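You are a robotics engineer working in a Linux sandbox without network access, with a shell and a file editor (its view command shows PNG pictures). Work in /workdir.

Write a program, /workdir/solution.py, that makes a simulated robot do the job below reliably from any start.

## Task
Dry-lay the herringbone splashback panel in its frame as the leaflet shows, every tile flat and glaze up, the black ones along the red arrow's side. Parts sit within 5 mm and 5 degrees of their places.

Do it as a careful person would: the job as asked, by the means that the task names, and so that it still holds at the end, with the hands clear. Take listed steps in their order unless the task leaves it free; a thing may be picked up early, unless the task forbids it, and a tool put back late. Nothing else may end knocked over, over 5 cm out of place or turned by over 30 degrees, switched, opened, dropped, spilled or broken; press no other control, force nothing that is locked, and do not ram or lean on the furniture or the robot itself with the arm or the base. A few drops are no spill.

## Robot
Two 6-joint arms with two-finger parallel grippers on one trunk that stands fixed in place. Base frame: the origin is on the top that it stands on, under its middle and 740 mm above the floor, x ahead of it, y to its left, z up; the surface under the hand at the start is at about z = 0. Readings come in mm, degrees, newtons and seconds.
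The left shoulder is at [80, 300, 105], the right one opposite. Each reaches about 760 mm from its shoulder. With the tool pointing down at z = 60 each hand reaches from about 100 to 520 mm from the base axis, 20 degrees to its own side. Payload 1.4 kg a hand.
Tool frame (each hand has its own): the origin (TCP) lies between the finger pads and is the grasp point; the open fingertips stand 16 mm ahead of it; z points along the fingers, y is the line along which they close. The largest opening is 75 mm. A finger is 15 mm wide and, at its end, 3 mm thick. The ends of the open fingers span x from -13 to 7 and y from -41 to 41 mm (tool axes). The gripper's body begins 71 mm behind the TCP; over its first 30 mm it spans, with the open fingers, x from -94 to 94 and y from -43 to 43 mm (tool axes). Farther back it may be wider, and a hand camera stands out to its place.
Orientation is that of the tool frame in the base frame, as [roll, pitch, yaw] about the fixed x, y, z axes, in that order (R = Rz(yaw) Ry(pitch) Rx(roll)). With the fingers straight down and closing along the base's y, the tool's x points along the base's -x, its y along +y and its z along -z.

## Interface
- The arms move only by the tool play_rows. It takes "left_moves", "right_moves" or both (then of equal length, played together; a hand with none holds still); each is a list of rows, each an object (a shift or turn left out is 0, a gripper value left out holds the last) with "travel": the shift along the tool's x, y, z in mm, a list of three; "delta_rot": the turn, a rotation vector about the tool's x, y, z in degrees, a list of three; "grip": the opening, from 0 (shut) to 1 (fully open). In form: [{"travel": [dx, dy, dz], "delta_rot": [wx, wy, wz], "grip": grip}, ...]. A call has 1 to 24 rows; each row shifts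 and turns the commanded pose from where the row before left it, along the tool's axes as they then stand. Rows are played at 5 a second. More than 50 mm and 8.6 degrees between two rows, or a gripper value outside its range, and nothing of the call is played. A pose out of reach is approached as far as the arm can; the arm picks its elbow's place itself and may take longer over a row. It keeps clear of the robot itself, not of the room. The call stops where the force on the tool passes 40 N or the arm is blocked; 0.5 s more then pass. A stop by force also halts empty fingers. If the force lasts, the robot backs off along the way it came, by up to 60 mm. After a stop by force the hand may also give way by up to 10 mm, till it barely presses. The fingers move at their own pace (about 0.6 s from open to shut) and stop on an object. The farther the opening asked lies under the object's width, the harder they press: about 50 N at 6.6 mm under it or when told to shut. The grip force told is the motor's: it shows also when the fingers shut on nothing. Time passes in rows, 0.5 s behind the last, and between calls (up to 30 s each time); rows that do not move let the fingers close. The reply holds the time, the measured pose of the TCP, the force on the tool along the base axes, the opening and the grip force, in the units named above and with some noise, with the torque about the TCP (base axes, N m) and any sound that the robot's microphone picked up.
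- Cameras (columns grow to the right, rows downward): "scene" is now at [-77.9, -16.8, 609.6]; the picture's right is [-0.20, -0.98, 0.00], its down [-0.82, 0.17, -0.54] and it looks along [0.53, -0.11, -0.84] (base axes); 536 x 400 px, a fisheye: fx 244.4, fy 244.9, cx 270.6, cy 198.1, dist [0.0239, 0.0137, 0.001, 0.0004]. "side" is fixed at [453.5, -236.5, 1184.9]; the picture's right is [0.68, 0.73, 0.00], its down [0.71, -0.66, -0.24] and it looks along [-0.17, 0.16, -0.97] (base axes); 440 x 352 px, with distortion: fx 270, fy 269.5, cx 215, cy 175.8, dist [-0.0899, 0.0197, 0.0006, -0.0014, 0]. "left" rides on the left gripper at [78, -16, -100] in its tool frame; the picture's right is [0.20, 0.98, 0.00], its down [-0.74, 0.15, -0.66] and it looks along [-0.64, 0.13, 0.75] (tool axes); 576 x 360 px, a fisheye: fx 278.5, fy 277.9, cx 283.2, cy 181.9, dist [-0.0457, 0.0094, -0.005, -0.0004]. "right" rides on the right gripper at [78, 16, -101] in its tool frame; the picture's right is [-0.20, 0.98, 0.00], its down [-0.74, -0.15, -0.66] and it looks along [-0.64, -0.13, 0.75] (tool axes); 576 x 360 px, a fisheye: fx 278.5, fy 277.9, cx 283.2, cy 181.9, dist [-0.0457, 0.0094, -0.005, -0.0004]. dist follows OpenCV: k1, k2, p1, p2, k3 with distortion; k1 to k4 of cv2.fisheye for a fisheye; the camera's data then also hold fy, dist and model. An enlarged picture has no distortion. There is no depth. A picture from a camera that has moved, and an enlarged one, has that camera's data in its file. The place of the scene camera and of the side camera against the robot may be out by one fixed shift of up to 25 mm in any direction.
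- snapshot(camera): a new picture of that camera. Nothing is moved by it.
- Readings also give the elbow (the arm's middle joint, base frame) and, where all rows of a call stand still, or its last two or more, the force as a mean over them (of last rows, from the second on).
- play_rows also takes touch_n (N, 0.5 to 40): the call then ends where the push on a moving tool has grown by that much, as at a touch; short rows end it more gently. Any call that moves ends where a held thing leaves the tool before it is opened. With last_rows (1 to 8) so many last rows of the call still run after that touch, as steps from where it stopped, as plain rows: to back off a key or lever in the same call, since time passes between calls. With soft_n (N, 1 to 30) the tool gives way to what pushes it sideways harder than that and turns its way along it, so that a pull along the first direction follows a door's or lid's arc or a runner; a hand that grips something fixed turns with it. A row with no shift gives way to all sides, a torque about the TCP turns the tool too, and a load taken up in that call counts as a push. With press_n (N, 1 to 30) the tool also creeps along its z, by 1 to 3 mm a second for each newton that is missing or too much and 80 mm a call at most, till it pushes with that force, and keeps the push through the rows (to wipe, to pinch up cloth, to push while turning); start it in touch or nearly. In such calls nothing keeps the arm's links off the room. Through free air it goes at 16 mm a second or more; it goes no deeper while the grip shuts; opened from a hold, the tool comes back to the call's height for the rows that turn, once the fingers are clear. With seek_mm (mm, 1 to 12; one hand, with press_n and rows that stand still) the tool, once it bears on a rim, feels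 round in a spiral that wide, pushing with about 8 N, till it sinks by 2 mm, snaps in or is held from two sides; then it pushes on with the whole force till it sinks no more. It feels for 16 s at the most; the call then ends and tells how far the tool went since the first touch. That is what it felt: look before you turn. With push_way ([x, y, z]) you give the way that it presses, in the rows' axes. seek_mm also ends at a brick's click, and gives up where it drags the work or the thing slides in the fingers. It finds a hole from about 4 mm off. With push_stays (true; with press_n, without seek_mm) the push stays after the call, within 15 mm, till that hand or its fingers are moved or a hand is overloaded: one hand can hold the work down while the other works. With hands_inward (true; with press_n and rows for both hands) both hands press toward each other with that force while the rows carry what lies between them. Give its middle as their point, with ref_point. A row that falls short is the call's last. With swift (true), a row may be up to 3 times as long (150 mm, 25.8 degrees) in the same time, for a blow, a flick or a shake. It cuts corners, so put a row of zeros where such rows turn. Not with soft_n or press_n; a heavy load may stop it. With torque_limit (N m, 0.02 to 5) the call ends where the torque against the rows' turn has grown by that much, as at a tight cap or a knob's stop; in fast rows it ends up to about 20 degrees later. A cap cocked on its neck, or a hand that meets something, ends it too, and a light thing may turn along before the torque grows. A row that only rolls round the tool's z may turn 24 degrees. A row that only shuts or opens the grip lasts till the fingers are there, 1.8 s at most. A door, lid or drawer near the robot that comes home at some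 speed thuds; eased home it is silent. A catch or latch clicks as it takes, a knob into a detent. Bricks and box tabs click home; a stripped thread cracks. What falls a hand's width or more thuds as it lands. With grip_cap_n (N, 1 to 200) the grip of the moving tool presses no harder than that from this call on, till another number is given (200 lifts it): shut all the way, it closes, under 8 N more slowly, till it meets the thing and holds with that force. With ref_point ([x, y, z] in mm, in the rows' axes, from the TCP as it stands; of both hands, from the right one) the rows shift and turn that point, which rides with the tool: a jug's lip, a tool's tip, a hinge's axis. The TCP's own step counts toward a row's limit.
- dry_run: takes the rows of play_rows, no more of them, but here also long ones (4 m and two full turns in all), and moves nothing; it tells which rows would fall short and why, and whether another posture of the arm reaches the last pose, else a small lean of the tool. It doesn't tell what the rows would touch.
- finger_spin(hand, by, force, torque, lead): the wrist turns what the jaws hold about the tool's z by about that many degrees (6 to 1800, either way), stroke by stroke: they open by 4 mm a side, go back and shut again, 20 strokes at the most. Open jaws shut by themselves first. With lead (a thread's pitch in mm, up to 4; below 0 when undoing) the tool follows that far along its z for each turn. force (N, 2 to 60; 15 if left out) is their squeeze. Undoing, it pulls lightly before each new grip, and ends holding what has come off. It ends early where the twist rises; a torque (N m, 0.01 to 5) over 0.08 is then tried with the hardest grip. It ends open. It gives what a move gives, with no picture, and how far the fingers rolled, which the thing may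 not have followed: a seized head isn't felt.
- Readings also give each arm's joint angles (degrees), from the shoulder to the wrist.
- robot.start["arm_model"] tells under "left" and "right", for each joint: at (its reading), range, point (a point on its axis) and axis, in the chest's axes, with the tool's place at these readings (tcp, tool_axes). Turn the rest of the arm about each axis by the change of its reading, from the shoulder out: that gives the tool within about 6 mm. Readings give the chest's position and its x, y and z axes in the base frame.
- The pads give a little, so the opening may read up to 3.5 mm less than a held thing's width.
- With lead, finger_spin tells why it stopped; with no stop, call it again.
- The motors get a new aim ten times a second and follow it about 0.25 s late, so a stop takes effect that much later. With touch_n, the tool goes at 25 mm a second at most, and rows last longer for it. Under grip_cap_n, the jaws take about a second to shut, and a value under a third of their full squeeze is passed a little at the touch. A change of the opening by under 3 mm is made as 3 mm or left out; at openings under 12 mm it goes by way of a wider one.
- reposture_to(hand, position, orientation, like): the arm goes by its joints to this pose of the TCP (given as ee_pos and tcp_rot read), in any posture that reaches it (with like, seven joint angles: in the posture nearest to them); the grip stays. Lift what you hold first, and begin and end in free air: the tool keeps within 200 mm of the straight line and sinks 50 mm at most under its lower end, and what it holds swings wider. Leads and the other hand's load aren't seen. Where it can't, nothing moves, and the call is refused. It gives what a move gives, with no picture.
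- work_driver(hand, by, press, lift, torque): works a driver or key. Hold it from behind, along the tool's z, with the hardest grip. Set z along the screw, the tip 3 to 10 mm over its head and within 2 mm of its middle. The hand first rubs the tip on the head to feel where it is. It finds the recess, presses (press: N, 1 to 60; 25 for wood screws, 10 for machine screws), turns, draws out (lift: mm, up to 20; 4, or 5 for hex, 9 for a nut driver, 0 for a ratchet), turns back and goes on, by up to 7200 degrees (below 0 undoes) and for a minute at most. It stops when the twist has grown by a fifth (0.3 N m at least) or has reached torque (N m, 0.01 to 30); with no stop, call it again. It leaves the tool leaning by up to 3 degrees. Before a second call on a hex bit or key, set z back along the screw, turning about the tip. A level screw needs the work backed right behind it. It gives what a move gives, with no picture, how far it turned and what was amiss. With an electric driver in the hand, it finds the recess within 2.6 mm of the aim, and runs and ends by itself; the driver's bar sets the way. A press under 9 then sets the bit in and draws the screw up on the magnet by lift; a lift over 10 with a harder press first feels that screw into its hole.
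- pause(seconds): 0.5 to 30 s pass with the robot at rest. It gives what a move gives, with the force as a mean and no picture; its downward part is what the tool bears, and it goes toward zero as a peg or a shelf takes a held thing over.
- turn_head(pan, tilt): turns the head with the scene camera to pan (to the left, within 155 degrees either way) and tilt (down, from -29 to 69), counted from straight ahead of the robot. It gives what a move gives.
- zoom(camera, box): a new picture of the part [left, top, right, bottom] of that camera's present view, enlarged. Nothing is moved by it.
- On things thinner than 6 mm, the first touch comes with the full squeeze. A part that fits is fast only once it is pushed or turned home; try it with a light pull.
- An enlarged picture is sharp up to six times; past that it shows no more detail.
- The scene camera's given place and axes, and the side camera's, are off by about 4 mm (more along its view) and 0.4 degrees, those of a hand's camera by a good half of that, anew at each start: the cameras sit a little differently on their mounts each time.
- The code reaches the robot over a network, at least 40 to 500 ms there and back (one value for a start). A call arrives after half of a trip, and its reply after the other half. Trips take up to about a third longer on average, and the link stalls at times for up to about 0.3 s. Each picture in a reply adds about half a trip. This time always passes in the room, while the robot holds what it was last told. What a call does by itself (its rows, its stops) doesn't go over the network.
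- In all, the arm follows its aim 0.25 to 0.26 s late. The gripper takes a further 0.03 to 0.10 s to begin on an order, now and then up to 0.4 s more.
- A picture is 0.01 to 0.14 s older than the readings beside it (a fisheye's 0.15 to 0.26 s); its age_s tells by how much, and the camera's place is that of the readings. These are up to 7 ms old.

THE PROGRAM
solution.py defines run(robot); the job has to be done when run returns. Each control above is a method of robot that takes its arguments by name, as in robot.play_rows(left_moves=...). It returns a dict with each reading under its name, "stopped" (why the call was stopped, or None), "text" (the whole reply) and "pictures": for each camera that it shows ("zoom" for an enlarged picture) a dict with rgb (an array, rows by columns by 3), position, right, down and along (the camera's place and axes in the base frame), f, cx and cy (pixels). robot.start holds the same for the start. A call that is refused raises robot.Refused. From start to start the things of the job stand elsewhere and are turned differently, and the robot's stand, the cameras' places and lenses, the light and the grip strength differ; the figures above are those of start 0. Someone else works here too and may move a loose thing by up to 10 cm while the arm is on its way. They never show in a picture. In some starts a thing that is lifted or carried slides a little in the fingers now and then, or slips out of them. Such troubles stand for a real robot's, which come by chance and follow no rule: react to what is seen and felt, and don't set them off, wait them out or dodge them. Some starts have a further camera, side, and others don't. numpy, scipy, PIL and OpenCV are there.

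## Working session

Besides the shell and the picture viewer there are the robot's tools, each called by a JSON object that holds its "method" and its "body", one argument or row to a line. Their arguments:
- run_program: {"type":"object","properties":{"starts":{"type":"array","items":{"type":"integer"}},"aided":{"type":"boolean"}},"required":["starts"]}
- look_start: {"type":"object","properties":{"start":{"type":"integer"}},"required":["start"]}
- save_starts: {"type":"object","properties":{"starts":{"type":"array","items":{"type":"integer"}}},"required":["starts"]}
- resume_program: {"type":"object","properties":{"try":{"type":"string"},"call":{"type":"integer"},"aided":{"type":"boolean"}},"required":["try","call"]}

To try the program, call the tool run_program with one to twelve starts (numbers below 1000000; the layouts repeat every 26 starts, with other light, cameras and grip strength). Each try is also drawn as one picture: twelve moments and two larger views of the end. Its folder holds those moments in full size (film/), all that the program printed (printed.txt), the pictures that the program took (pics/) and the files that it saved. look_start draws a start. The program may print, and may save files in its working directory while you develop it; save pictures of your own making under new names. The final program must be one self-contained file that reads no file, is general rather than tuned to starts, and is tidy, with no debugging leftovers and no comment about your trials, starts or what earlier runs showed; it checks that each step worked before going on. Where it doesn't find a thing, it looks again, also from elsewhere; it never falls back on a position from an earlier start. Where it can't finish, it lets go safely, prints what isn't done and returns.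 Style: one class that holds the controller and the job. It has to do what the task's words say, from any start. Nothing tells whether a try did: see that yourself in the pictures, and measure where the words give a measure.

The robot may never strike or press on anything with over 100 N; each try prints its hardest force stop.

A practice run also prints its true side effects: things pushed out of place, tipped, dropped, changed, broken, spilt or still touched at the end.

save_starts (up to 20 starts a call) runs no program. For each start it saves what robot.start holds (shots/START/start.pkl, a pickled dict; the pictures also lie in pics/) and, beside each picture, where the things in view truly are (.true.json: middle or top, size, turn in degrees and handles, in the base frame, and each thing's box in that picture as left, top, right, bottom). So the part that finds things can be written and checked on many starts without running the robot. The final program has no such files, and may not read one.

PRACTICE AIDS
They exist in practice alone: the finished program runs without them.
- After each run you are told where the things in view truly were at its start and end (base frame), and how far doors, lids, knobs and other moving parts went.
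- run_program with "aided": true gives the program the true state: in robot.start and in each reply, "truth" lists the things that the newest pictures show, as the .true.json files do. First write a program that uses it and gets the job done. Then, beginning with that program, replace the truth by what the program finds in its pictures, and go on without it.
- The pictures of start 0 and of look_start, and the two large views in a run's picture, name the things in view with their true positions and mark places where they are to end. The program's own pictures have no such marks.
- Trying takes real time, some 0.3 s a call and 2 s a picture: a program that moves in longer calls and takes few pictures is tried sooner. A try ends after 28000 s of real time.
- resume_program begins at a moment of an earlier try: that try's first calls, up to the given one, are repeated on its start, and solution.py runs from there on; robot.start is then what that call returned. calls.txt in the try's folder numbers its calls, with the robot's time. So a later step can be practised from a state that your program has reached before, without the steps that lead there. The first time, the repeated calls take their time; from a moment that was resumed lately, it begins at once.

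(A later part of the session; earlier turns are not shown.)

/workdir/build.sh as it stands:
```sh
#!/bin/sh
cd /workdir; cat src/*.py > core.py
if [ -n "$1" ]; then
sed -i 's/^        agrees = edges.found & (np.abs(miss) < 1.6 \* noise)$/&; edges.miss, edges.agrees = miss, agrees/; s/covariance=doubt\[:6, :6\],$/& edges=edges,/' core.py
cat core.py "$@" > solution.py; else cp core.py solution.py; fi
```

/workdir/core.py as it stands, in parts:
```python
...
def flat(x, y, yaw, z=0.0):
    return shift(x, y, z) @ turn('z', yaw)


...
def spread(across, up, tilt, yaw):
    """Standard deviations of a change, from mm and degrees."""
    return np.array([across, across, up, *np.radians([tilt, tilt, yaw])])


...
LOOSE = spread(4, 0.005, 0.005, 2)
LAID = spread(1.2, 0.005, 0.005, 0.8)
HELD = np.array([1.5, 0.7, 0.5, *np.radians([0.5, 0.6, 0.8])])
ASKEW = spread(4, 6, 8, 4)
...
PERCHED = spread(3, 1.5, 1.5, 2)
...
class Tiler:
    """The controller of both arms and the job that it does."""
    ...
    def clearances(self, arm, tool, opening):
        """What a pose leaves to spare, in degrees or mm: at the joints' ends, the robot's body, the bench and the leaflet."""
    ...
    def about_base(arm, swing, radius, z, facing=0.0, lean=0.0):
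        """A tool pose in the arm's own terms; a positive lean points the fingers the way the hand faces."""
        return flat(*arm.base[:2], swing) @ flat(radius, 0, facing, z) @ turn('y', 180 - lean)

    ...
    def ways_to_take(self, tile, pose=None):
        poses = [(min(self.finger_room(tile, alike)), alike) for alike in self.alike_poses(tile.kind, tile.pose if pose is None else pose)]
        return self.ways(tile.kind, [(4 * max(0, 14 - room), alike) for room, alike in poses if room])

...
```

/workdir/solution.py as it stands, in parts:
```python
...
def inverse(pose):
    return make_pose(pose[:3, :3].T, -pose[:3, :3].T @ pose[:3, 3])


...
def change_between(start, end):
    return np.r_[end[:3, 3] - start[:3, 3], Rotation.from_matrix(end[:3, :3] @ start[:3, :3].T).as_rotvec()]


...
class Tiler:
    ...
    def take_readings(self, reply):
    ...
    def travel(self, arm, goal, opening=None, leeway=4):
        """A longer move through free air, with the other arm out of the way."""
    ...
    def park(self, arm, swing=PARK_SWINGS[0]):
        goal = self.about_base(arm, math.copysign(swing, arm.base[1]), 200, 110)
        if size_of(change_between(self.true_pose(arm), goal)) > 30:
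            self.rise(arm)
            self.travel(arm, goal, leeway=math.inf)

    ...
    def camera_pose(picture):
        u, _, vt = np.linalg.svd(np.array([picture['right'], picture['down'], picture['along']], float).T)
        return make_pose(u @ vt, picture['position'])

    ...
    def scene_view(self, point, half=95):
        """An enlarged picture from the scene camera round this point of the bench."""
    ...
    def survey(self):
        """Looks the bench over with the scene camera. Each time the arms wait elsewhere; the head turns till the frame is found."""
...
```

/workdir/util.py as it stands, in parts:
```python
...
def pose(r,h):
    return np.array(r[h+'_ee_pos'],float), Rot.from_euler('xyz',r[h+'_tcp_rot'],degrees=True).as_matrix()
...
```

```bash
cd /workdir && sed -n 362,425p runs/034_start24/log.txt | cut -c1-180; echo; sed -n 404,440p runs/034_start50/log.txt | cut -c1-180; echo; awk '$1>=627 && $1<=660' runs/034_start50/moves.txt | cut -c1-230 | head -14; echo; awk '$1>=146 && $1<=156' runs/035_start53/moves.txt | cut -c1-240
```

```text
  sup fra0.86 gre0.00 whi0.75 gre1.00
  look 533 r tr=0 d[0.0 0.0 0.0|0.0 0.0 0.0] sd[3.7 3.5 2. ] n=0/0
  sup fra0.00
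  look 538 l tr=0 d[-0.1 -0.1 0.0|-0.0 0.0 -0.0] sd[1.7 1.8 1.7] n=2/2
  sup fra0.00 whi0.00
  look 540 l tr=0 d[0.0 0.0 0.0|0.0 0.0 0.0] sd[2.2 2.2 1.7] n=0/0
  sup fra0.00
TROUBLE 542 search no free way for the right arm
TROUBLE 542 search no free way for the left arm
  look 544 l tr=1 d[-0.4 -0.0 -0.4|-0.6 -0.2 -0.0] sd[2.  2.  0.7] n=70/70
  sup fra0.00 gre1.00
  look 548 r tr=0 d[0.0 0.0 0.0|0.0 0.0 0.0] sd[3.5 4.  2. ] n=0/0
  sup fra0.00
-> frame (330.9,224.3,-0.0|-45.2) 17 blu(616.3,270.2,0.0|50.8) blu(744.2,364.5,0.0|73.1) gre(466.3,715.3,0.0|136.2) whi(-128.7,31.7,0.0|145.8)
pick 548 left white(-128.7,31.7,0.0|145.8) (-128.7,31.7,0.0|-34.2) 30
  look 553 l tr=1 d[-0.9 0.4 -6.4|0.3 -0.5 -0.5] sd[2.7 2.7 0.6] n=70/70 foc=1.00 (-127.8,31.4,0.0|-33.2) moved[0.9 -0.3 0.0|0.0 0.0 1.0] est-true [-2.8 -6.6  0. ] -0.2
  settle 554+1 ok=1 miss[0.4 0.6 -0.6|0.3 -0.0 0.1] lead[ 0.4  2.2 -0.3]
  settle 555+1 ok=1 miss[-0.6 0.4 -0.9|-0.1 0.0 -0.3] lead[-0.1  2.6 -1. ]
  look 557 l tr=1 d[0.4 0.0 -0.6|0.3 -0.5 0.0] sd[2.3 2.3 0.4] n=70/70 foc=1.00 (-128.4,31.0,0.0|-33.2) moved[-0.6 -0.4 0.0|-0.0 0.0 -0.0] est-true [-3.4 -7.   0. ] -0.2
  settle 557+0 ok=1 miss[-1.6 0.0 -0.9|-0.4 0.5 -0.4] lead[-0.1  2.6 -1. ]
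  opening 0.0 -> 50.5 
  look 560 l tr=0 d[0.0 0.0 0.0|0.0 0.0 0.0] sd[2.4 2.3 0.7] n=46/46 foc=1.00 (-126.4,34.1,9.8|-33.3 t0.8) moved[-0.2 0.1 0.4|-0.0 -0.1 -0.0] est-true [-3.4 -6.   0.8] -0.3
put_down 562 left (108.0,80.0,0.0|-90.0)
TROUBLE 562 white tile (column 6, row 2) no free way for the left arm
=== 562 t=908 white tile (column 6, row 2)
put_down 562 left (-132.0,32.0,0.0|-60.0)
  look 564 l tr=0 d[0.0 0.0 0.0|0.0 0.0 0.0] sd[2.3 2.3 1.3] n=46/46 foc=1.00 (-130.9,30.7,39.6|-59.8 t0.6) moved[0.2 -0.2 -0.0|0.1 -0.3 0.1] est-true [-2.9 -7.3  2.6] -0.8
  settle 565+3 ok=0 miss[0.5 0.8 -3.9|0.3 -0.1 -0.1] lead[-0.6  2.3 -5.9]
  opening 65.0 -> 65.5 
  look 571 l tr=1 d[-0.1 0.1 -3.2|0.4 -0.3 0.0] sd[2.3 2.3 0.5] n=70/70 foc=1.00 (-132.3,31.0,0.0|-60.0) moved[0.2 -0.1 0.0|-0.0 0.0 -0.1] est-true [-4.3 -7.   0. ] 0.0
pick 573 left white(-132.3,31.0,0.0|-60.0) (-132.3,31.0,0.0|120.0) -10
TROUBLE 573 white tile (column 6, row 2) no free way for the left arm
=== 573 t=923 white tile (column 6, row 2)
pick 573 left white(-132.3,31.0,0.0|120.0) (-132.3,31.0,0.0|120.0) -10
TROUBLE 573 white tile (column 6, row 2) no free way for the left arm
=== 573 t=923 white tile (column 6, row 2)
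pick 573 left white(-132.3,31.0,0.0|120.0) (-132.3,31.0,0.0|-60.0) 30
  look 575 l tr=1 d[-0.3 -0.0 -0.9|0.0 -0.2 -0.0] sd[2.1 2.1 0.5] n=70/70 foc=1.00 (-131.4,30.9,0.0|-59.8) moved[0.9 -0.1 0.0|-0.0 0.0 0.2] est-true [-3.4 -7.1  0. ] 0.2
  settle 576+1 ok=1 miss[-0.4 -0.0 1.2|-0.3 0.2 -0.1] lead[-0.1  2.  -0.1]
  settle 577+1 ok=1 miss[-0.7 0.2 -1.2|-0.1 -0.2 -0.1] lead[-0.7  2.3 -1.1]
  look 579 l tr=1 d[0.1 0.0 -0.9|0.1 0.0 -0.0] sd[2.  2.  0.4] n=70/70 foc=1.00 (-131.7,30.6,0.0|-59.7) moved[-0.3 -0.3 0.0|-0.0 -0.0 0.1] est-true [-3.7 -7.4  0. ] 0.3
  settle 579+0 ok=1 miss[-1.1 -0.1 -0.9|-0.1 -0.2 -0.0] lead[-0.7  2.3 -1.1]
  opening 0.0 -> 50.5 
  look 582 l tr=0 d[0.0 0.0 0.0|0.0 0.0 0.0] sd[2.1 2.  0.7] n=46/46 foc=1.00 (-128.9,33.3,9.9|-59.9 t0.7) moved[-0.4 0.6 0.1|-0.0 0.1 -0.2] est-true [-4.  -6.8  0.9] 0.1
put_down 584 left (132.0,80.0,0.0|-60.0)
  look 586 l tr=1 d[-1.2 -0.0 1.7|-0.1 -0.5 -0.3] sd[1.3 1.2 1.1] n=170/182 foc=0.89 (128.8,82.5,42.6|-60.3 t0.8) moved[-0.7 -0.2 1.7|-0.1 -0.3 -0.3] est-true [-2.2 -7.6  0.6] -0.3
  settle 587+1 ok=1 miss[0.2 0.3 -1.0|-0.3 -0.2 -0.2] lead[0.1 0.4 0.4]
  opening 65.0 -> 65.5 
  look 591 l tr=1 d[0.3 0.1 -0.5|0.4 -0.3 0.3] sd[1.3 1.3 0.5] n=137/137 foc=1.00 (132.4,80.2,0.0|-59.5) moved[0.6 0.4 0.0|-0.0 -0.0 0.3] est-true [-3.6 -6.8  0. ] -0.5
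=== 593 t=974 white tile (column 6, row 2)
pick 593 left white(132.4,80.2,0.0|-59.5) (132.4,80.2,0.0|-59.5) 0
  look 595 l tr=1 d[0.5 -0.7 -0.9|-0.2 -0.1 -0.4] sd[0.3 0.5 0.5] n=288/325 foc=1.00 (133.6,79.6,0.0|-59.9) moved[1.2 -0.7 0.0|-0.0 -0.0 -0.3] est-true [-2.4 -7.4  0. ] -0.9
  settle 596+1 ok=1 miss[-0.2 0.2 0.6|-0.2 0.1 0.1] lead[ 0.2  3.7 -0.3]
  settle 597+1 ok=1 miss[-0.6 0.7 -0.6|-0.1 0.0 -0.0] lead[-0.4  4.6 -0.8]
  look 599 l tr=1 d[0.8 -0.2 -0.1|0.1 -0.0 0.3] sd[0.3 0.4 0.4] n=215/231 foc=1.00 (133.8,79.4,0.0|-59.7) moved[0.2 -0.1 0.0|-0.0 0.0 0.2] est-true [-2.2 -7.6  0. ] -0.7
  settle 599+1 ok=1 miss[-0.2 0.1 0.2|-0.2 0.1 -0.1] lead[-0.6  4.7 -0.6]
  opening 0.0 -> 50.8 
  look 603 l tr=1 d[0.4 -0.6 -0.2|-0.2 -0.1 -0.1] sd[0.2 0.4 0.6] n=237/256 foc=1.00 (134.1,79.9,12.2|-59.8) moved[0.3 -0.7 -0.0|-0.2 0.0 -0.3] est-true [-1.9 -8.1  0.2] -0.8
lay 605 left white tile (column 6, row 2) (268.5,103.7,9.4|-45.2)
  look 607 l tr=1 d[0.2 -0.7 0.5|-0.0 -0.1 0.0] sd[0.5 0.4 0.4] n=375/482 foc=0.72 (258.5,99.3,41.1|-45.0 t1.3) moved[-0.7 0.2 1.0|-0.6 -1.1 0.1] est-true [-2.6 -7.6  0.1] -0.0
  settle 608+1 ok=1 miss[-0.0 -1.1 1.8|-0.1 -0.3 0.2] lead[-0.1  3.5  2.7]
  settle 609+2 ok=1 miss[-0.2 -0.1 0.4|0.0 0.1 0.1] lead[-0.5  3.1  1.3]
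  settle 611+4 ok=1 miss[0.9 -0.2 0.5|-0.1 -0.2 -0.1] lead[4.4 2.5 3.5]
  look 616 l tr=1 d[-0.6 -0.6 -0.4|0.3 0.2 0.0] sd[0.4 0.3 0.3] n=369/461 foc=0.83 (267.9,104.2,16.7|-45.0 t0.6) moved[-0.8 -0.5 -0.6|0.3 0.2 0.1] est-true [-3.1 -7.9 -0.3] 0.0

  look 603 l tr=0 d[0.0 0.0 0.0|0.0 0.0 0.0] sd[2.2 2.2 1.7] n=0/0
  sup fra0.00
  look 608 r tr=1 d[-1.4 0.1 -1.8|-0.3 -0.4 0.0] sd[0.5 0.5 0.8] n=186/235
  sup fra0.79
  look 613 l tr=0 d[0.0 0.0 0.0|0.0 0.0 0.0] sd[2.2 2.2 1.7] n=0/0
  sup fra0.00
  look 615 l tr=0 d[0.0 0.0 0.0|0.0 0.0 0.0] sd[2.2 2.2 1.6] n=0/0
  sup fra0.00
TROUBLE 615 search no free way for the left arm
  look 620 r tr=1 d[0.2 0.0 -0.1|-0.8 -0.3 0.4] sd[3.1 2.9 1.9] n=29/31
  sup fra0.00
  look 625 l tr=1 d[-1.1 0.1 0.3|0.2 -0.1 -0.1] sd[1.5 1.4 1.3] n=91/101
  sup fra0.98 gre0.00 whi0.00 bla0.58 whi0.00
  look 627 l tr=0 d[0.0 0.0 0.0|0.0 0.0 0.0] sd[2.1 2.1 1.6] n=0/0
  sup fra0.00
-> frame (321.8,228.3,0.0|-45.2) 17 blu(607.6,274.7,0.0|51.1) blu(735.9,369.9,0.0|73.3) gre(455.0,718.7,-0.0|136.1) whi(-136.8,34.7,0.0|147.7)
pick 627 left white(-136.8,34.7,0.0|147.7) (-136.8,34.7,0.0|-32.3) 30
  look 629 l tr=1 d[0.1 -0.0 -6.2|0.0 -0.8 0.1] sd[2.7 2.6 0.6] n=70/70 foc=1.00 (-137.0,34.9,0.0|-32.6) moved[-0.3 0.2 0.0|0.0 0.0 -0.3] est-true [-12.   -3.1   0. ] 0.4
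  settle 630+1 ok=1 miss[-0.1 0.2 -0.3|-0.2 0.1 0.3] lead[-1.1 -1.2 -2.1]
  settle 631+1 ok=1 miss[0.2 0.3 0.2|0.1 -0.3 0.1] lead[-0.8 -0.8 -1.5]
  look 633 l tr=1 d[-0.1 0.1 -1.3|0.2 -0.4 0.0] sd[2.3 2.3 0.4] n=68/68 foc=1.00 (-136.8,34.4,0.0|-32.7) moved[0.3 -0.4 0.0|-0.0 0.0 -0.1] est-true [-11.8  -3.6   0. ] 0.3
  settle 633+0 ok=1 miss[0.6 -0.2 1.0|-0.2 0.1 -0.0] lead[-0.8 -0.8 -1.5]
  opening 0.0 -> 50.3 
  look 636 l tr=0 d[0.0 0.0 0.0|0.0 0.0 0.0] sd[2.4 2.3 0.7] n=44/44 foc=1.00 (-136.2,35.9,11.0|-32.9 t0.8) moved[-0.2 0.2 0.3|-0.1 -0.2 -0.2] est-true [-12.3  -3.2  -0. ] 0.1
put_down 638 left (132.0,80.0,0.0|-60.0)
  look 640 l tr=1 d[-1.1 -0.5 1.1|-0.1 -0.4 -0.4] sd[1.3 1.1 1. ] n=166/181 foc=0.95 (131.2,85.3,42.8|-60.5 t1.2) moved[-0.7 -0.7 0.9|-0.0 -0.3 -0.3] est-true [-11.7  -3.8   0.8] -
  settle 641+3 ok=0 miss[0.2 1.3 -1.7|0.1 0.2 0.2] lead[-0.1 -1.6 -3.1]
  opening 65.0 -> 65.5 
  look 647 l tr=1 d[0.4 0.3 -0.6|0.4 -0.2 0.4] sd[1.3 1.3 0.4] n=127/129 foc=0.97 (133.1,78.8,0.0|-59.8) moved[1.3 0.1 0.0|0.0 -0.0 0.4] est-true [-11.9  -4.2   0. ] 0.2
=== 649 t=1076 white tile (column 6, row 2)
pick 649 left white(133.1,78.8,0.0|-59.8) (133.1,78.8,0.0|-59.8) 0
  look 651 l tr=1 d[0.2 -1.1 -0.9|0.0 -0.2 -0.3] sd[0.3 0.5 0.5] n=257/313 foc=1.00 (133.7,78.9,0.0|-60.1) moved[0.5 0.1 0.0|-0.0 0.0 -0.3] est-true [-11.3  -4.1   0. ] -0.1
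  settle 652+1 ok=1 miss[0.1 0.2 0.3|0.3 0.1 0.1] lead[-0.6 -0.2 -1.7]
  settle 653+1 ok=1 miss[-0.6 -0.7 -1.1|-0.1 -0.3 -0.1] lead[-1.3 -0.8 -2.8]
  look 655 l tr=1 d[0.6 -0.0 -0.8|0.1 0.1 0.2] sd[0.3 0.4 0.4] n=201/215 foc=1.00 (133.9,78.5,0.0|-59.9) moved[0.3 -0.3 0.0|-0.0 0.0 0.2] est-true [-11.1  -4.5   0. ] 0.1
  settle 655+0 ok=1 miss[-0.9 -1.0 -1.0|-0.2 -0.3 -0.1] lead[-1.3 -0.8 -2.8]
  opening 0.0 -> 50.7 

628 l 12 [-25.5 -87.1  54.4] [-37.2   8.  -57.9] pos [-125.0, 36.2, 67.1] [177.4, 31.8, 141.8] q [133.8, 15.9, 0.0, 100.1, 70.4, 121.3, 98.1] F [3.8, 3.1, 0.3] w 63.2
630 l 2 [11.6 -1.1 17.8] [0.6 0.6 0.1] pos [-124.8, 35.3, 48.2] [178.4, 30.9, 142.5] q [133.3, 16.2, 0.0, 104.0, 65.0, 120.6, 97.6] F [-0.7, 1.0, 1.4] w 63.2
631 l 2 [ 2.7 -1.8  4.6] [-0.1 -0.1  0.4] pos [-125.6, 33.7, 43.0] [177.8, 31.0, 141.6] q [133.2, 17.1, 0.0, 104.1, 64.3, 120.6, 96.9] F [0.5, 0.8, 0.4] w 63.2
632 l 3 [ 6.  -0.3  9.5] [ 0.  -0.  -0.4] pos [-126.0, 33.5, 31.2] [178.3, 30.9, 142.1] q [133.2, 17.8, 0.0, 105.9, 61.4, 120.6, 97.2] F [-2.1, -1.5, -0.9] w 63.2
634 l 1 [0. 0. 0.] [0. 0. 0.] pos [-126.1, 33.3, 30.9] [178.0, 31.0, 141.8] q [133.2, 18.1, 0.0, 105.7, 61.6, 120.6, 97.1] F [-1.2, -0.6, 0.8] w 50.3
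635 l 3 [ -8.3   0.5 -13.7] [0. 0. 0.] pos [-125.4, 34.6, 41.3] [177.1, 31.0, 141.3] q [133.3, 17.7, 0.0, 103.7, 64.7, 120.6, 97.1] F [1.3, 0.7, -1.8] w 50.3
637 l 3 [-10.3   0.6 -17.1] [0. 0. 0.] pos [-124.5, 33.9, 60.7] [177.2, 31.0, 141.5] q [133.1, 16.4, 0.0, 100.8, 68.7, 120.6, 97.0] F [2.8, 3.3, -3.9] w 50.3
638 l 1 [-3.9  2.8 -6.5] [-0.6 -0.   0.6] pos [-123.7, 36.3, 69.1] [176.5, 31.1, 141.0] q [133.3, 16.0, 0.0, 99.5, 71.1, 120.6, 97.1] F [-1.4, -0.7, -1.8] w 50.3
639 l 15 [-135.   239.4   97.9] [13.  -0.7 22.8] pos [147.3, 86.8, 67.2] [176.3, 29.1, 114.6] q [71.5, -25.7, 0.0, 139.6, 37.5, 96.7, 5.4] F [-0.8, 1.4, -1.4] w 50.3
641 l 4 [19.6 -1.2 33.4] [-0.5  0.  -0.1] pos [147.9, 86.5, 31.1] [175.9, 29.4, 114.9] q [71.8, -23.2, 0.0, 146.8, 27.6, 97.3, 5.9] F [0.4, -0.8, 0.3] w 50.3
642 l 3 [ 0.2 -2.9  8.6] [ 0.  -0.9  0. ] pos [147.6, 80.2, 25.3] [176.0, 30.6, 114.8] q [72.5, -22.1, 0.0, 148.0, 24.1, 97.7, 6.3] F [-0.1, 1.6, 0.0] w 50.3
643 l 1 [1.5 0.4 0.8] [-0.1  0.2  0. ] pos [148.0, 80.5, 25.2] [176.0, 30.6, 114.9] q [72.4, -22.2, 0.0, 148.1, 24.1, 97.6, 6.3] F [0.0, -1.2, 2.6] w 50.3
644 l 1 [1.4 0.  0.7] [-0.1  0.2  0.1] pos [147.4, 80.2, 25.3] [175.6, 30.5, 114.5] q [72.8, -22.0, 0.0, 148.0, 24.2, 98.1, 6.4] F [-0.9, 2.2, 3.3] w 50.3
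645 l 1 [0. 0. 0.] [0. 0. 0.] pos [148.0, 80.6, 24.8] [175.6, 30.4, 114.6] q [72.6, -21.9, 0.0, 148.0, 24.2, 98.0, 6.3] F [0.1, 2.2, 1.5] w 65.5

146 l 24 [ 16.3 536.3   3.3] [   5.2    3.9 -166.9] pos [132.0, 483.7, 115.2] [178.6, -1.4, -113.1] q [-67.3, -5.4, 0.0, 112.3, 74.5, 91.4, -0.4] F [-0.4, -1.2, -0.3] w 75.0
147 l 1 [0. 0. 0.] [0. 0. 0.] pos [131.5, 483.5, 115.3] [178.6, -1.4, -113.1] q [-67.4, -5.4, 0.0, 112.3, 74.6, 91.4, -0.5] F [0.1, -0.2, -0.6] w 75.0
148 r 11 [ 130.3 -143.7   10.4] [-0.9 -1.4 -0. ] pos [-51.2, -405.3, 105.7] [178.7, 0.1, 111.7] q [-123.8, -20.8, 0.0, 125.8, 76.0, 89.2, -55.5] F [0.0, -3.0, 1.3] w 75.0
150 r 24 [-294.8  326.6    3.6] [   1.2    3.5 -125.8] pos [181.1, -209.2, 107.4] [178.8, -1.1, -121.9] q [40.8, -16.1, 0.0, 122.6, 74.9, 89.1, -17.3] F [1.0, -0.2, 0.8] w 75.0
151 r 18 [-114.8  257.6    1.9] [  1.6   1.5 -73.5] pos [22.7, -153.6, 107.6] [179.2, -2.5, -70.5] q [104.9, -14.5, 0.0, 121.6, 75.5, 89.4, -4.6] F [0.6, 0.7, 0.1] w 75.0
152 r 9 [-83.7  73.3   1.7] [  0.7  -1.  -21.8] pos [-93.6, -123.2, 104.2] [179.4, -0.4, -49.5] q [130.5, 2.0, 0.0, 107.4, 71.1, 89.4, 0.0] F [1.2, -1.6, -0.7] w 75.0
154 r 24 [  60.8 -508.8  -11.8] [ -1.8  -1.9 151.3] pos [-48.5, -129.5, 104.6] [179.4, 0.2, -58.9] q [121.9, -5.7, 0.0, 114.6, 70.8, 89.4, 0.7] F [-0.1, 0.3, 0.3] w 75.0
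155 r 24 [  26.1 -523.3  -14.1] [ -1.1  -0.6 155.4] pos [-47.8, -129.8, 105.1] [179.4, 0.3, -59.0] q [121.7, -5.9, 0.0, 114.6, 71.0, 89.4, 0.7] F [-1.7, 2.1, 1.4] w 75.0
156 r 24 [  25.6 -522.9  -13.7] [ -1.   -0.5 155.3] pos [-46.5, -131.0, 105.2] [179.4, 0.3, -59.1] q [121.6, -6.3, 0.0, 115.0, 71.0, 89.4, 0.7] F [-0.7, 1.1, 0.5] w 75.0
```

```bash
cd /workdir && ls runs/034_start24/S*.pkl runs/034_start50/S*.pkl | tr '\n' ' '; cat simplan.py | head -40; python - <<'E'
import json,glob
f=sorted(glob.glob('runs/037_start102/pics/*scene*.json'))[:3]
for x in f: print(x, open(x).read()[:400])
E
head -12 runs/037_start102/calls.txt | cut -c1-200
```

```text
runs/034_start24/S0002.pkl runs/034_start24/S0042.pkl runs/034_start24/S0071.pkl runs/034_start24/S0088.pkl runs/034_start24/S0112.pkl runs/034_start24/S0142.pkl runs/034_start24/S0171.pkl runs/034_start24/S0201.pkl runs/034_start24/S0226.pkl runs/034_start24/S0254.pkl runs/034_start24/S0284.pkl runs/034_start24/S0316.pkl runs/034_start24/S0343.pkl runs/034_start24/S0370.pkl runs/034_start24/S0392.pkl runs/034_start24/S0418.pkl runs/034_start24/S0446.pkl runs/034_start24/S0477.pkl runs/034_start24/S0509.pkl runs/034_start24/S0562.pkl runs/034_start24/S0573.pkl runs/034_start24/S0593.pkl runs/034_start24/S0624.pkl runs/034_start24/S0650.pkl runs/034_start24/S0683.pkl runs/034_start24/S0703.pkl runs/034_start24/S0714.pkl runs/034_start24/S0734.pkl runs/034_start24/S0762.pkl runs/034_start24/S0788.pkl runs/034_start24/S0817.pkl runs/034_start24/S0836.pkl runs/034_start24/S0858.pkl runs/034_start24/S0891.pkl runs/034_start24/S0912.pkl runs/034_start24/S0927.pkl runs/034_start24/S0951.pkl runs/034_start24/S1084.pkl runs/034_start24/S1095.pkl runs/034_start50/S0002.pkl runs/034_start50/S0048.pkl runs/034_start50/S0074.pkl runs/034_start50/S0096.pkl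 runs/034_start50/S0119.pkl runs/034_start50/S0151.pkl runs/034_start50/S0176.pkl runs/034_start50/S0204.pkl runs/034_start50/S0233.pkl runs/034_start50/S0263.pkl runs/034_start50/S0292.pkl runs/034_start50/S0319.pkl runs/034_start50/S0347.pkl runs/034_start50/S0378.pkl runs/034_start50/S0407.pkl runs/034_start50/S0436.pkl runs/034_start50/S0461.pkl runs/034_start50/S0470.pkl runs/034_start50/S0500.pkl runs/034_start50/S0528.pkl runs/034_start50/S0649.pkl runs/034_start50/S0678.pkl runs/034_start50/S0695.pkl runs/034_start50/S0712.pkl runs/034_start50/S0737.pkl runs/034_start50/S0765.pkl runs/034_start50/S0787.pkl runs/034_start50/S0817.pkl runs/034_start50/S0848.pkl runs/034_start50/S0870.pkl runs/034_start50/S0895.pkl runs/034_start50/S0938.pkl from core import *
import pickle,time,sys
from reach import truth
np.set_printoptions(precision=0,suppress=True,linewidth=200)
class R: pass
for s in map(int,sys.argv[1:]):
    D=pickle.load(open(f'runs/013_start{s}/data.pkl','rb'));r=R();r.start=D['start'];t=Tiler(r)
    rd,vs=D['sets'][0]
    for v in vs: v.rgb=t.balanced(v.rgb.astype('f4'));t.cover(v, np.vstack([MAST[0] + 30 * CUBE, MAST[1] + 8 * CUBE]))
    t.scene_view=lambda p,h: Record(**vars(min(vs,key=lambda v:np.abs(t.pixels(v,p)-268).max())))
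    t.find_frame(vs);plan=t.from_above(vs,MAP_LOW,MAP_HIGH,12);t.map_bench(plan);t.map_tiles(vs,plan)
    tr=truth(s);E=[];extra=[]
    for x in t.tiles:
        m=min(tr,key=lambda k:math.dist(k['centre'][:2],x.pose[:2,3]));e=x.pose[:2,3]-m['centre'][:2]
        if np.linalg.norm(e)<30: E.append(e)
        elif x.kind=='green': extra.append(x)
    e=np.median(E,0)
    for a in t.arms: a.error[10:12]=e
    t.tiles=extra+[Record(kind=[k for k in TILE if k in m['name']][0],pose=flat(*(m['centre'][:2]+e),m['yaw']),spread=LOOSE,slot=None,failures=0) for m in tr]
    t.bench.bare|=~t.bench.seen
    out=[];t0=time.time()
    for slot in t.slots:
        for k in range(6):
            p=t.plan(slot)
            if p is None: out.append('NONE');break
            cv2.fillConvexPoly(t.bench.bare.view(np.uint8), np.int32(t.cells(t.footprint(p.tile, margin=10))[::-1]).T, 1)
            if p.action=='drag': out.append(f"\n   DRAG {p.tile.kind}{p.tile.pose[:2,3]}->{p.goal[:2,3]} c{p.cost:.0f} lean{180-tilt_of(p.press):.0f}")
            else:
                G=t.grip(slot.kind,p.lean);p.arm.held=p.tile;p.arm.hold=inverse(G)
                try: n=len(t.route(p.arm,t.raised(p.arm,p.start@G,HOVER),t.raised(p.arm,p.goal@G,HOVER)))
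                except RuntimeError: n='NOWAY'
                p.arm.held=None
                out.append(f"{'RELAY' if p.action=='relay' else ''}{p.arm.name[0]}{p.lean}/{p.cost:.0f}/{n}"+(str(p.goal[:2,3]) if p.action=='relay' else ''))
            p.tile.pose=p.goal
            if p.action=='lay': p.tile.slot=slot;break
    print(s,round(time.time()-t0),' '.join(out))
runs/037_start102/pics/000_scene.json {"position": [-94.6, 2.1, 594.7], "right": [0.0319, -0.9995, 0.0], "down": [-0.9316, -0.0298, -0.3624], "along": [0.3622, 0.0116, -0.932], "f": 244.4, "cx": 270.6, "cy": 198.1, "fy": 244.9, "dist": [0.0239, 0.0137, 0.001, 0.0004], "model": "fisheye", "age_s": 0.185}
runs/037_start102/pics/002_scene.json {"position": [-94.5, -0.1, 594.7], "right": [-0.0017, -1.0, 0.0], "down": [-0.932, 0.0016, -0.3624], "along": [0.3624, -0.0006, -0.932], "f": 244.4, "cx": 270.6, "cy": 198.1, "fy": 244.9, "dist": [0.0239, 0.0137, 0.001, 0.0004], "model": "fisheye", "age_s": 0.193}
1 1.1 s turn_head
2 1.2 s snapshot
3 4.8 s play_rows
4 8.4 s play_rows
5 8.5 s zoom
6 8.7 s zoom
7 8.8 s zoom
8 8.9 s zoom
9 9.1 s zoom
10 9.2 s zoom
11 12.7 s zoom
12 22.1 s play_rows
```

```bash
cd /workdir && cat > t52.py <<'E'
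import core,pickle,sys
from core import *
np.set_printoptions(precision=0,suppress=True,linewidth=200)
core.INWARD_SWING=999
def load(f):
    state,start=pickle.load(open('runs/'+f,'rb'))
    t=Tiler.__new__(Tiler);vars(t).update(state);t.robot=Record(start=start)
    for tile in t.tiles: tile.spread=next((s for s in (LOOSE,LAID,HELD,ASKEW,PERCHED) if s.shape==tile.spread.shape and np.allclose(s,tile.spread)),tile.spread)
    t.setbacks=[]
    return t
if __name__=='__main__':
    t=load('034_start50/S0528.pkl')
    arm=t.arms[0]
    tile=Record(kind='white',pose=flat(-136.8,34.7,147.7),spread=LOOSE,slot=None);t.tiles.append(tile)
    print({k:round(v[0]) for k,v in t.ways_to_take(tile).items()})
    for z in (66,110):
      for lean in (0,30):
        for facing in (0,45,-45,90,-90):
            print(z,lean,facing,[round(min(min(t.clearances(arm,t.about_base(arm,s,r,z,facing,lean),75)) for s in range(-125,-79,5))) for r in range(130,290,15)])
E
python t52.py
```

```text
{(0, 30): 36, (0, 38): 46}
66 0 0 [-14, -4, 6, 1, -10, -25, -40, -54, -69, -83, -83]
66 0 45 [-6, 7, 6, 1, -12, -27, -42, -53, -56, -70, -81]
66 0 -45 [-9, 5, 5, 0, -14, -28, -41, -44, -57, -72, -87]
66 0 90 [-26, -14, 0, 9, 4, -2, -16, -31, -44, -47, -57]
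66 0 -90 [-18, -5, 2, 3, 4, -2, -15, -28, -38, -47, -56]
66 30 0 [-59, -53, -44, -34, -21, -7, 4, -2, -17, -32, -46]
66 30 45 [0, 2, 4, 5, 6, 3, -5, -20, -35, -49, -49]
66 30 -45 [-6, 8, 16, 11, 6, 2, -6, -21, -36, -50, -46]
66 30 90 [-19, -8, 1, 2, 3, 1, -10, -21, -36, -50, -55]
66 30 -90 [-21, -8, -4, -2, -1, -1, -12, -21, -34, -45, -54]
110 0 0 [4, 10, 8, 3, -4, -18, -33, -47, -62, -76, -85]
110 0 45 [7, 9, 8, 3, -6, -20, -33, -43, -51, -66, -81]
110 0 -45 [6, 7, 7, 2, -9, -24, -39, -54, -50, -63, -75]
110 0 90 [4, 6, 8, 9, 6, 1, -10, -23, -37, -49, -49]
110 0 -90 [-1, 0, 2, 3, 4, 2, -8, -23, -38, -49, -50]
110 30 0 [-25, -20, -13, -4, 5, 11, 6, 1, -11, -25, -39]
110 30 45 [0, 2, 4, 5, 6, 5, 0, -14, -28, -39, -43]
110 30 -45 [8, 13, 17, 15, 10, 5, 0, -14, -29, -42, -46]
110 30 90 [-4, -1, 1, 2, 3, 4, -1, -15, -30, -43, -49]
110 30 -90 [-8, -6, -4, -2, -1, 1, -2, -17, -31, -38, -48]
```

```bash
cd /workdir && cp solution.py final_v1.py && cat > x6.py <<'E'


import pickle
def run(robot):
    global INWARD_SWING
    INWARD_SWING = 999
    t = Tiler(robot)
    t.survey()
    out = []
    for pan in (90, -90, 60, 120):
        t.take_readings(robot.turn_head(pan=pan, tilt=69))
        t.scene_pose = t.camera_pose(robot.snapshot(camera='scene')['pictures']['scene'])
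        out.append(t.scene_view([-120, 0, 0]))
    pickle.dump((dict(vars(t), park_swings=None, head_poses=None, robot=None), robot.start, out), open('pans.pkl', 'wb'))
    t.take_readings(robot.turn_head(pan=0, tilt=69))
    for arm in t.arms[::-1]:
        sign = -np.sign(arm.base[1])
        t.travel(arm, t.about_base(arm, 40 * sign, 200, 110))
        for radius in (150, 165, 180):
            t.travel(arm, t.about_base(arm, 40 * sign, radius, 110))
            for swings in (np.arange(47, 132, 7), np.arange(124, 39, -7)):
                rows, cur = [], arm.command
                for s in swings:
                    c = t.about_base(arm, s * sign, radius, 110)
                    row = change_between(np.eye(4), inverse(cur) @ c); cur = c
                    rows.append({'travel': row[:3].tolist(), 'delta_rot': np.degrees(row[3:]).tolist()})
                d = robot.dry_run(**{arm.name + '_moves': rows})
                r = robot.play_rows(**{arm.name + '_moves': rows})
                t.take_readings(r); arm.command = cur if not r['stopped'] and not any('out of reach' in k for k in r) else arm.reading
                print(arm.name[0], radius, swings[-1], d['text'][:60].replace('\n', ' '), '|', r['stopped'], [str(r[k])[:70] for k in r if 'reach' in k], r[arm.name + '_joint angles'][0])
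                if arm.command is not cur:
                    robot.snapshot(camera='scene')
                    t.travel(arm, t.about_base(arm, swings[-1] * sign, radius, 110), leeway=99)
        t.park(arm)
E
./build.sh x6.py
```

```text
(no output)
```

{"method": "run_program", "body": {
  "starts": [24,53],
  "aided": true
}}

```text
start 24: the program crashed; ended at 82 s after 52 calls; force stops 0; side effects: none; picture: runs/038_start24/film.png
truly, at the start (base frame, mm): black pencil tile middle [442.0, 102.0, 8.0], turned 71.0 degrees; black pencil tile middle [87.0, -150.0, 8.0], turned 20.0 degrees; black pencil tile middle [657.0, 628.0, 8.0], turned -75.0 degrees; square blue tile middle [330.0, -161.0, 6.0], turned -152.0 degrees; white tile middle [190.0, 28.0, 6.0], turned 19.0 degrees; white tile middle [255.0, -77.0, 6.0], turned 16.0 degrees; square blue tile middle [355.0, 4.0, 6.0], turned 56.0 degrees; green tile middle [606.0, 416.0, 6.0], turned -55.0 degrees; green tile middle [556.0, 195.0, 6.0], turned -142.0 degrees; green tile middle [465.0, 726.0, 6.0], turned -44.0 degrees; green tile middle [524.0, 524.0, 6.0], turned -31.0 degrees; white tile middle [-125.0, 38.0, 6.0], turned 147.0 degrees; white tile middle [200.0, -217.0, 6.0], turned 127.0 degrees; white tile middle [44.0, 121.0, 6.0], turned -35.0 degrees; square blue tile middle [746.0, 375.0, 6.0], turned -107.0 degrees; square blue tile middle [618.0, 280.0, 6.0], turned -129.0 degrees
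truly, at the end (base frame, mm): black pencil tile middle [442.0, 102.0, 8.0], turned 71.0 degrees; black pencil tile middle [87.0, -150.0, 8.0], turned 20.0 degrees; black pencil tile middle [657.0, 628.0, 8.0], turned -75.0 degrees; square blue tile middle [330.0, -161.0, 6.0], turned -152.0 degrees; white tile middle [190.0, 28.0, 6.0], turned 19.0 degrees; white tile middle [255.0, -77.0, 6.0], turned 16.0 degrees; square blue tile middle [355.0, 4.0, 6.0], turned 56.0 degrees; green tile middle [606.0, 416.0, 6.0], turned -55.0 degrees; green tile middle [556.0, 195.0, 6.0], turned -142.0 degrees; green tile middle [465.0, 726.0, 6.0], turned -44.0 degrees; green tile middle [524.0, 524.0, 6.0], turned -31.0 degrees; white tile middle [-125.0, 38.0, 6.0], turned 147.0 degrees; white tile middle [200.0, -217.0, 6.0], turned 127.0 degrees; white tile middle [44.0, 121.0, 6.0], turned -35.0 degrees; square blue tile middle [746.0, 375.0, 6.0], turned -107.0 degrees; square blue tile middle [618.0, 280.0, 6.0], turned -129.0 degrees
r 150 131 every row is in reach | None [] 130.5
r 150 40 every row is in reach | None [] 40.3
r 165 131 right hand would fall short: row 10, 11, 12, 13 (row 10: the | None ["row 10 (row 10: the arm would meet the robot's body; short by 9.0 mm a"] 106.7
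r 165 40 every row is in reach | None [] 39.5
r 180 131 right hand would fall short: row 10, 11, 12, 13 (row 10: the | None ["row 10 (row 10: the arm would meet the robot's body; short by 21.0 mm "] 103.6
r 180 40 right hand would fall short: row 2, 3, 4, 5, 6, 7, 8, 9, 10, | None ["row 2 (row 2: the arm would meet the robot's body; short by 14.0 mm an"] 121.4
Traceback (most recent call last):
  File "solution.py", line 1853, in run
    t.travel(arm, t.about_base(arm, swings[-1] * sign, radius, 110), leeway=99)
    ~~~~~~~~^^^^^^^^^^^^^^^^^^^^^^^^^^^^^^^^^^^^^^^^^^^^^^^^^^^^^^^^^^^^^^^^^^^
  File "solution.py", line 425, in travel
    raise RuntimeError(f'the {arm.name} arm did not get where it was sent')
RuntimeError: the right arm did not get where it was sent

start 53: the program crashed; ended at 50 s after 37 calls; force stops 0; side effects: none; picture: runs/038_start53/film.png
truly, at the start (base frame, mm): black pencil tile middle [453.0, 307.0, 8.0], turned -89.0 degrees; black pencil tile middle [75.0, -143.0, 8.0], turned -162.0 degrees; black pencil tile middle [407.0, 651.0, 8.0], turned 20.0 degrees; square blue tile middle [557.0, 21.0, 6.0], turned -106.0 degrees; white tile middle [520.0, -130.0, 6.0], turned -39.0 degrees; white tile middle [338.0, 83.0, 6.0], turned -6.0 degrees; square blue tile middle [73.0, 124.0, 6.0], turned -165.0 degrees; green tile middle [351.0, 798.0, 6.0], turned 143.0 degrees; green tile middle [344.0, 532.0, 6.0], turned -99.0 degrees; green tile middle [34.0, 668.0, 6.0], turned -39.0 degrees; green tile middle [222.0, 622.0, 6.0], turned 16.0 degrees; white tile middle [373.0, -201.0, 6.0], turned 94.0 degrees; white tile middle [301.0, -57.0, 6.0], turned 160.0 degrees; white tile middle [156.0, -20.0, 6.0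], turned -125.0 degrees; square blue tile middle [521.0, 595.0, 6.0], turned -25.0 degrees; square blue tile middle [447.0, 426.0, 6.0], turned -174.0 degrees
truly, at the end (base frame, mm): black pencil tile middle [453.0, 307.0, 8.0], turned -89.0 degrees; black pencil tile middle [75.0, -143.0, 8.0], turned -162.0 degrees; black pencil tile middle [407.0, 651.0, 8.0], turned 20.0 degrees; square blue tile middle [557.0, 21.0, 6.0], turned -106.0 degrees; white tile middle [520.0, -130.0, 6.0], turned -39.0 degrees; white tile middle [338.0, 83.0, 6.0], turned -6.0 degrees; square blue tile middle [73.0, 124.0, 6.0], turned -165.0 degrees; green tile middle [351.0, 798.0, 6.0], turned 143.0 degrees; green tile middle [344.0, 532.0, 6.0], turned -99.0 degrees; green tile middle [34.0, 668.0, 6.0], turned -39.0 degrees; green tile middle [222.0, 622.0, 6.0], turned 16.0 degrees; white tile middle [373.0, -201.0, 6.0], turned 94.0 degrees; white tile middle [301.0, -57.0, 6.0], turned 160.0 degrees; white tile middle [156.0, -20.0, 6.0], turned -125.0 degrees; square blue tile middle [521.0, 595.0, 6.0], turned -25.0 degrees; square blue tile middle [447.0, 426.0, 6.0], turned -174.0 degrees
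r 150 131 every row is in reach | None [] 131.0
r 150 40 every row is in reach | None [] 40.1
r 165 131 right hand would fall short: row 10, 11, 12, 13 (row 10: the | None ["row 10 (row 10: the arm would meet the robot's body; short by 8.0 mm a"] 103.1
Traceback (most recent call last):
  File "solution.py", line 1853, in run
    t.travel(arm, t.about_base(arm, swings[-1] * sign, radius, 110), leeway=99)
    ~~~~~~~~^^^^^^^^^^^^^^^^^^^^^^^^^^^^^^^^^^^^^^^^^^^^^^^^^^^^^^^^^^^^^^^^^^^
  File "solution.py", line 425, in travel
    raise RuntimeError(f'the {arm.name} arm did not get where it was sent')
RuntimeError: the right arm did not get where it was sent
```

```bash
cd /workdir && grep -l "dry_run" *.py; grep -l "dryR.pkl\|body.pkl" *.py; cat x5.py | head -50; python - <<'E'
import pickle,cv2,numpy as np
from core import *
st,start,out=pickle.load(open('runs/038_start24/pans.pkl','rb'))
ims=[]
for v in out:
    im=np.clip(v.rgb[:,:,::-1],0,255).astype('u1').copy(); im[v.covered>0]=im[v.covered>0]//2+np.array([0,0,100],'u1')
    ims.append(cv2.resize(im,(400,400))); print(v.pose[:3,3])
cv2.imwrite('pics/z.png',np.hstack(ims))
E
```

```text
solution.py
x3.py
x4.py
x6.py
t20.py
t29.py
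RESUME = '030_start9/S0270.pkl'
def job(t):
    for arm, sw in ((t.arms[1], 12), (t.arms[0], 50)):
        t.take_turn(arm)
        log('error', np.degrees(arm.error[:10]))
        arm.error[:] = 0
        for facing, radius, z in ((-46, 330, 110), (-46, 480, 70), (0, 480, 70)):
            t.travel(arm, t.about_base(arm, sw, radius, z, facing, 12), 60, leeway=99)
            base = t.about_base(arm, sw, radius, z, facing, 0)
            axis = t.posture(arm, base).across
            last = 0
            for tilt in np.arange(-14, 14, 0.25):
                goal = moved(base, np.r_[0, 0, 0, axis * math.radians(tilt)])
                q = np.degrees(t.posture(arm, goal).angles)
                if q[3] > 87: break
                if q[3] < max(72, last + 3): continue
                last = q[3]
                t.move_by(arm, change_between(arm.command, goal), 5)
                r = t.robot.last
                log(arm.name[0], facing, radius, 'ik', q[1:4], 'q', np.array(r[arm.name + '_joint angles'])[[1, 3, 4]], 'F', r[arm.name + '_force'], r[arm.name + '_wrist_torque'])
[-160.00013723   65.39990949  599.80018783]
[-159.9000197   -65.4998359   600.07701347]
[-127.30007924   56.70004038  599.89229822]
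[-192.9000674    56.70006483  599.93171009]
```

View /workdir/pics/z.png

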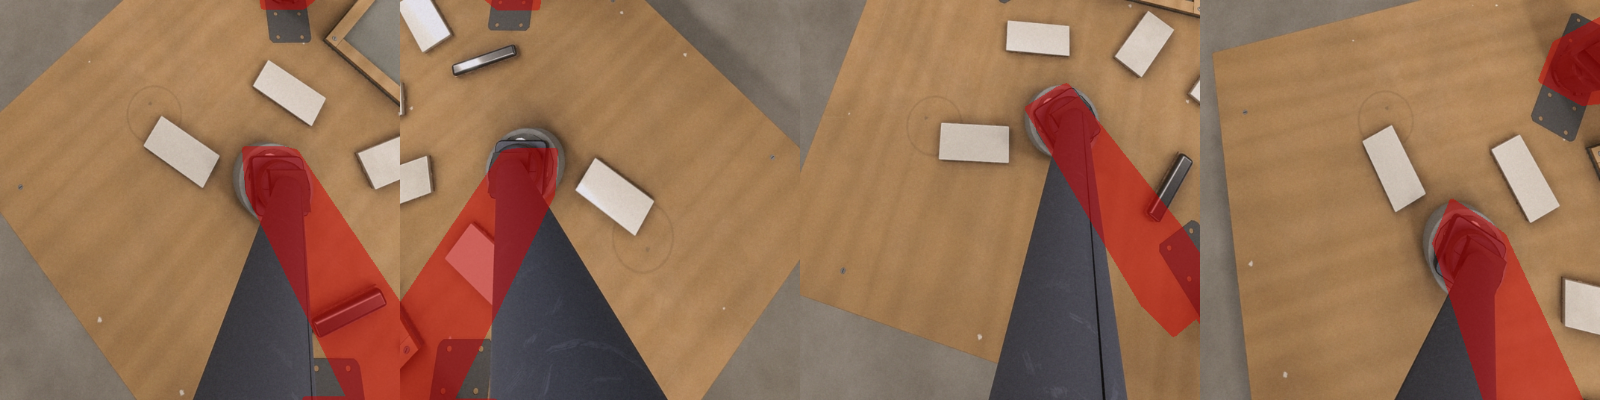

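```bash
cd /workdir && cat x4.py; cat t29.py
```

```text
Dev.finish=lambda t:job(t)
def job(t):
    import random
    seed=int(t.robot.start['pictures']['scene']['rgb'].sum());random.seed(seed)
    for arm in t.arms: t.park(arm)
    out=[]
    for opening in (0,33,63):
      for arm in t.arms: t.set_opening(arm,opening)
      k=0
      while k<450:
        arm=t.arms[k%2];mode=k//2%4
        z=random.choice((20,22,24,33,45,66));lean=random.choice((0,0,0,10,-10,-20,20,30,-30,38))
        if mode<2: tool=t.about_base(arm,random.uniform(-125,125),random.uniform(90,210),z,random.uniform(-112,112),lean)
        else:
            c=t.arms[1-arm.index].base[:2] if mode==2 else np.zeros(2);a=random.uniform(0,6.3);p=c+random.uniform(70,200)*np.array([math.cos(a),math.sin(a)])-arm.base[:2]
            tool=t.about_base(arm,math.degrees(math.atan2(p[1],p[0])),np.linalg.norm(p),z,random.uniform(-112,112),lean)
        a=t.posture(arm,tool).angles
        if (a<JOINT_LOW).any() or (a>JOINT_HIGH).any() or not (t.within_reach(arm,tool,-22,opening) and (a>JOINT_LOW).all()) : continue
        if t.within_reach(arm,tool,0,opening) and random.random()<0.4: continue
        k+=1
        row=change_between(np.eye(4),inverse(arm.command)@tool)
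        try: r=t.robot.dry_run(**{arm.name+'_moves':[{'travel':row[:3].tolist(),'delta_rot':np.degrees(row[3:]).tolist()}]})
        except Exception as e: r={'text':'EXC '+str(e)}
        out.append((arm.index,tool,r['text'],opening))
    pickle.dump(out,open('dry.pkl','wb'))
import pickle,numpy as np,sys
from core import *
from scipy.optimize import least_squares
np.set_printoptions(precision=0,suppress=True,linewidth=200)
t=Tiler(Record(start=pickle.load(open('shots/20/start.pkl','rb'))))
D=[d for r in ('029_start20','029_start18') for d in pickle.load(open(f'runs/{r}/dry.pkl','rb'))]+[(*d[:3],75) for d in pickle.load(open('runs/027_start20/dry.pkl','rb'))]
D=[d for d in D if (transform(d[1],HAND_BALLS[3:,:3])[:,2]-HAND_BALLS[3:,3]).min()>17 and 'joint' not in d[2]]
T=np.array([d[1] for d in D]);Y=np.array(['no clear' in d[2] for d in D]);O=np.array([d[3] for d in D],float);I=np.array([d[0] for d in D]);SIDE=1-2*I
CH=np.array([t.posture(t.arms[i],x).chain for i,x in zip(I,T)]);BA=np.array([t.arms[i].base*[1,1,0] for i in I]);OB=BA*[1,-1,1]
def seg(P,a,b):
    a=np.broadcast_to(a,(len(P),3))[:,None];b=np.broadcast_to(b,(len(P),3))[:,None]
    u=np.clip(((P-a)*(b-a)).sum(-1)/((b-a)**2).sum(-1),0,1);return np.linalg.norm(P-a-u[...,None]*(b-a),axis=-1)
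P0=dict(tip=[0,3,4,10],mid=[-12,10,-25,14],kn=[0,14,-58,14],kn2=[-52,14,-58,14],body=[-75,30,-86,18],cam=[78,-16,-100,22],motor=[-44,-125,50],arm=[38,40,45,40],
        base=[105,62],foot=[72,30,45,0],mast=[0,-100,50],trunk=[0,60,50],upper=[46])
names=[(k,i) for k in P0 for i in range(len(P0[k]))];x0=np.array([P0[k][i] for k,i in names],float)
def un(x):
    p={};[p.setdefault(k,[]).append(v) for (k,i),v in zip(names,x)];return p
def room(p,detail=False):
    L=[];r=[];n=len(T)
    for k in ('tip','mid','kn','kn2','body'):
        x,y,z,q=p[k]
        for s in (1,-1): L.append(np.c_[np.full(n,x),s*(y+O/2*(k!='body')),np.full(n,z)]);r.append(q)
    x,y,z,q=p['cam'];L.append(np.c_[np.full(n,x),y*SIDE,np.full(n,z)]);r.append(q)
    x,z,q=p['motor'];L.append(np.tile([x,0,z],(n,1)));r.append(q)
    H=np.einsum('nij,nkj->nki',T[:,:3,:3],np.stack(L,1))+T[:,None,:3,3];r=np.array(r)
    A=np.concatenate([H,np.stack([CH[:,3],CH[:,2],(CH[:,2]*2+CH[:,1])/3,(CH[:,2]+2*CH[:,1])/3,CH[:,1]],1)],1);ra=np.r_[r,np.array(p['arm'])[[0,1,2,2,3]]]
    fy,fz,fr,fx=p['foot'];out={}
    for nm,B,Q,q in (('own',BA,H,r),('oth',OB,A,ra)):
        out[nm+'base']=seg(Q,B,B+p['base'][0]*UP)-q-p['base'][1]
        out[nm+'foot']=seg(Q,B+[fx,fy,fz],B+[fx,-fy,fz])-q-fr
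    out['upper']=seg(H,CH[:,0],CH[:,1])-r-p['upper'][0]
    out['othupper']=seg(A,OB+105*UP,OB+369*UP)-ra-p['upper'][0]
    out['mast']=seg(A,np.array([p['mast'][0],0,0]),np.array([p['mast'][1],0,480]))-ra-p['mast'][2]
    out['trunk']=seg(A,np.array([p['trunk'][0],0,0]),np.array([p['trunk'][0],0,p['trunk'][1]]))-ra-p['trunk'][2]
    M=np.hstack(list(out.values()))
    if detail: return M.min(1),np.array([k+str(j) for k,v in out.items() for j in range(v.shape[1])])[M.argmin(1)]
    return M
def res(x,s):
    M=room(un(x));m=M.min(1);m=m-s*np.log(np.exp(-(M-m[:,None])/s).sum(1))
    return np.r_[np.sqrt(np.logaddexp(0,np.where(Y,m,-m)/3)+1e-9),(x-x0)/25]
if __name__=='__main__':
    x=x0;print(len(Y),Y.sum(),'old',sum(Y&np.array([t.within_reach(t.arms[d[0]],d[1],0,d[3]) for d in D])),sum(~Y&~np.array([t.within_reach(t.arms[d[0]],d[1],0,d[3]) for d in D])))
    for s in (4,1.5): x=least_squares(res,x,args=(s,),loss='soft_l1',max_nfev=40,diff_step=None).x
    m,w=room(un(x),True);print({k:np.round(v).tolist() for k,v in un(x).items()},(Y&(m>0)).sum(),(~Y&(m<0)).sum(),'>6',(Y&(m>6)).sum(),(~Y&(m<-6)).sum())
    import collections;print(collections.Counter(w[Y&(m<0)]).most_common(14));print(collections.Counter(w[Y&(m>4)]).most_common(8),collections.Counter(w[~Y&(m<-4)]).most_common(8))
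    pickle.dump(x,open('body.pkl','wb'))
```

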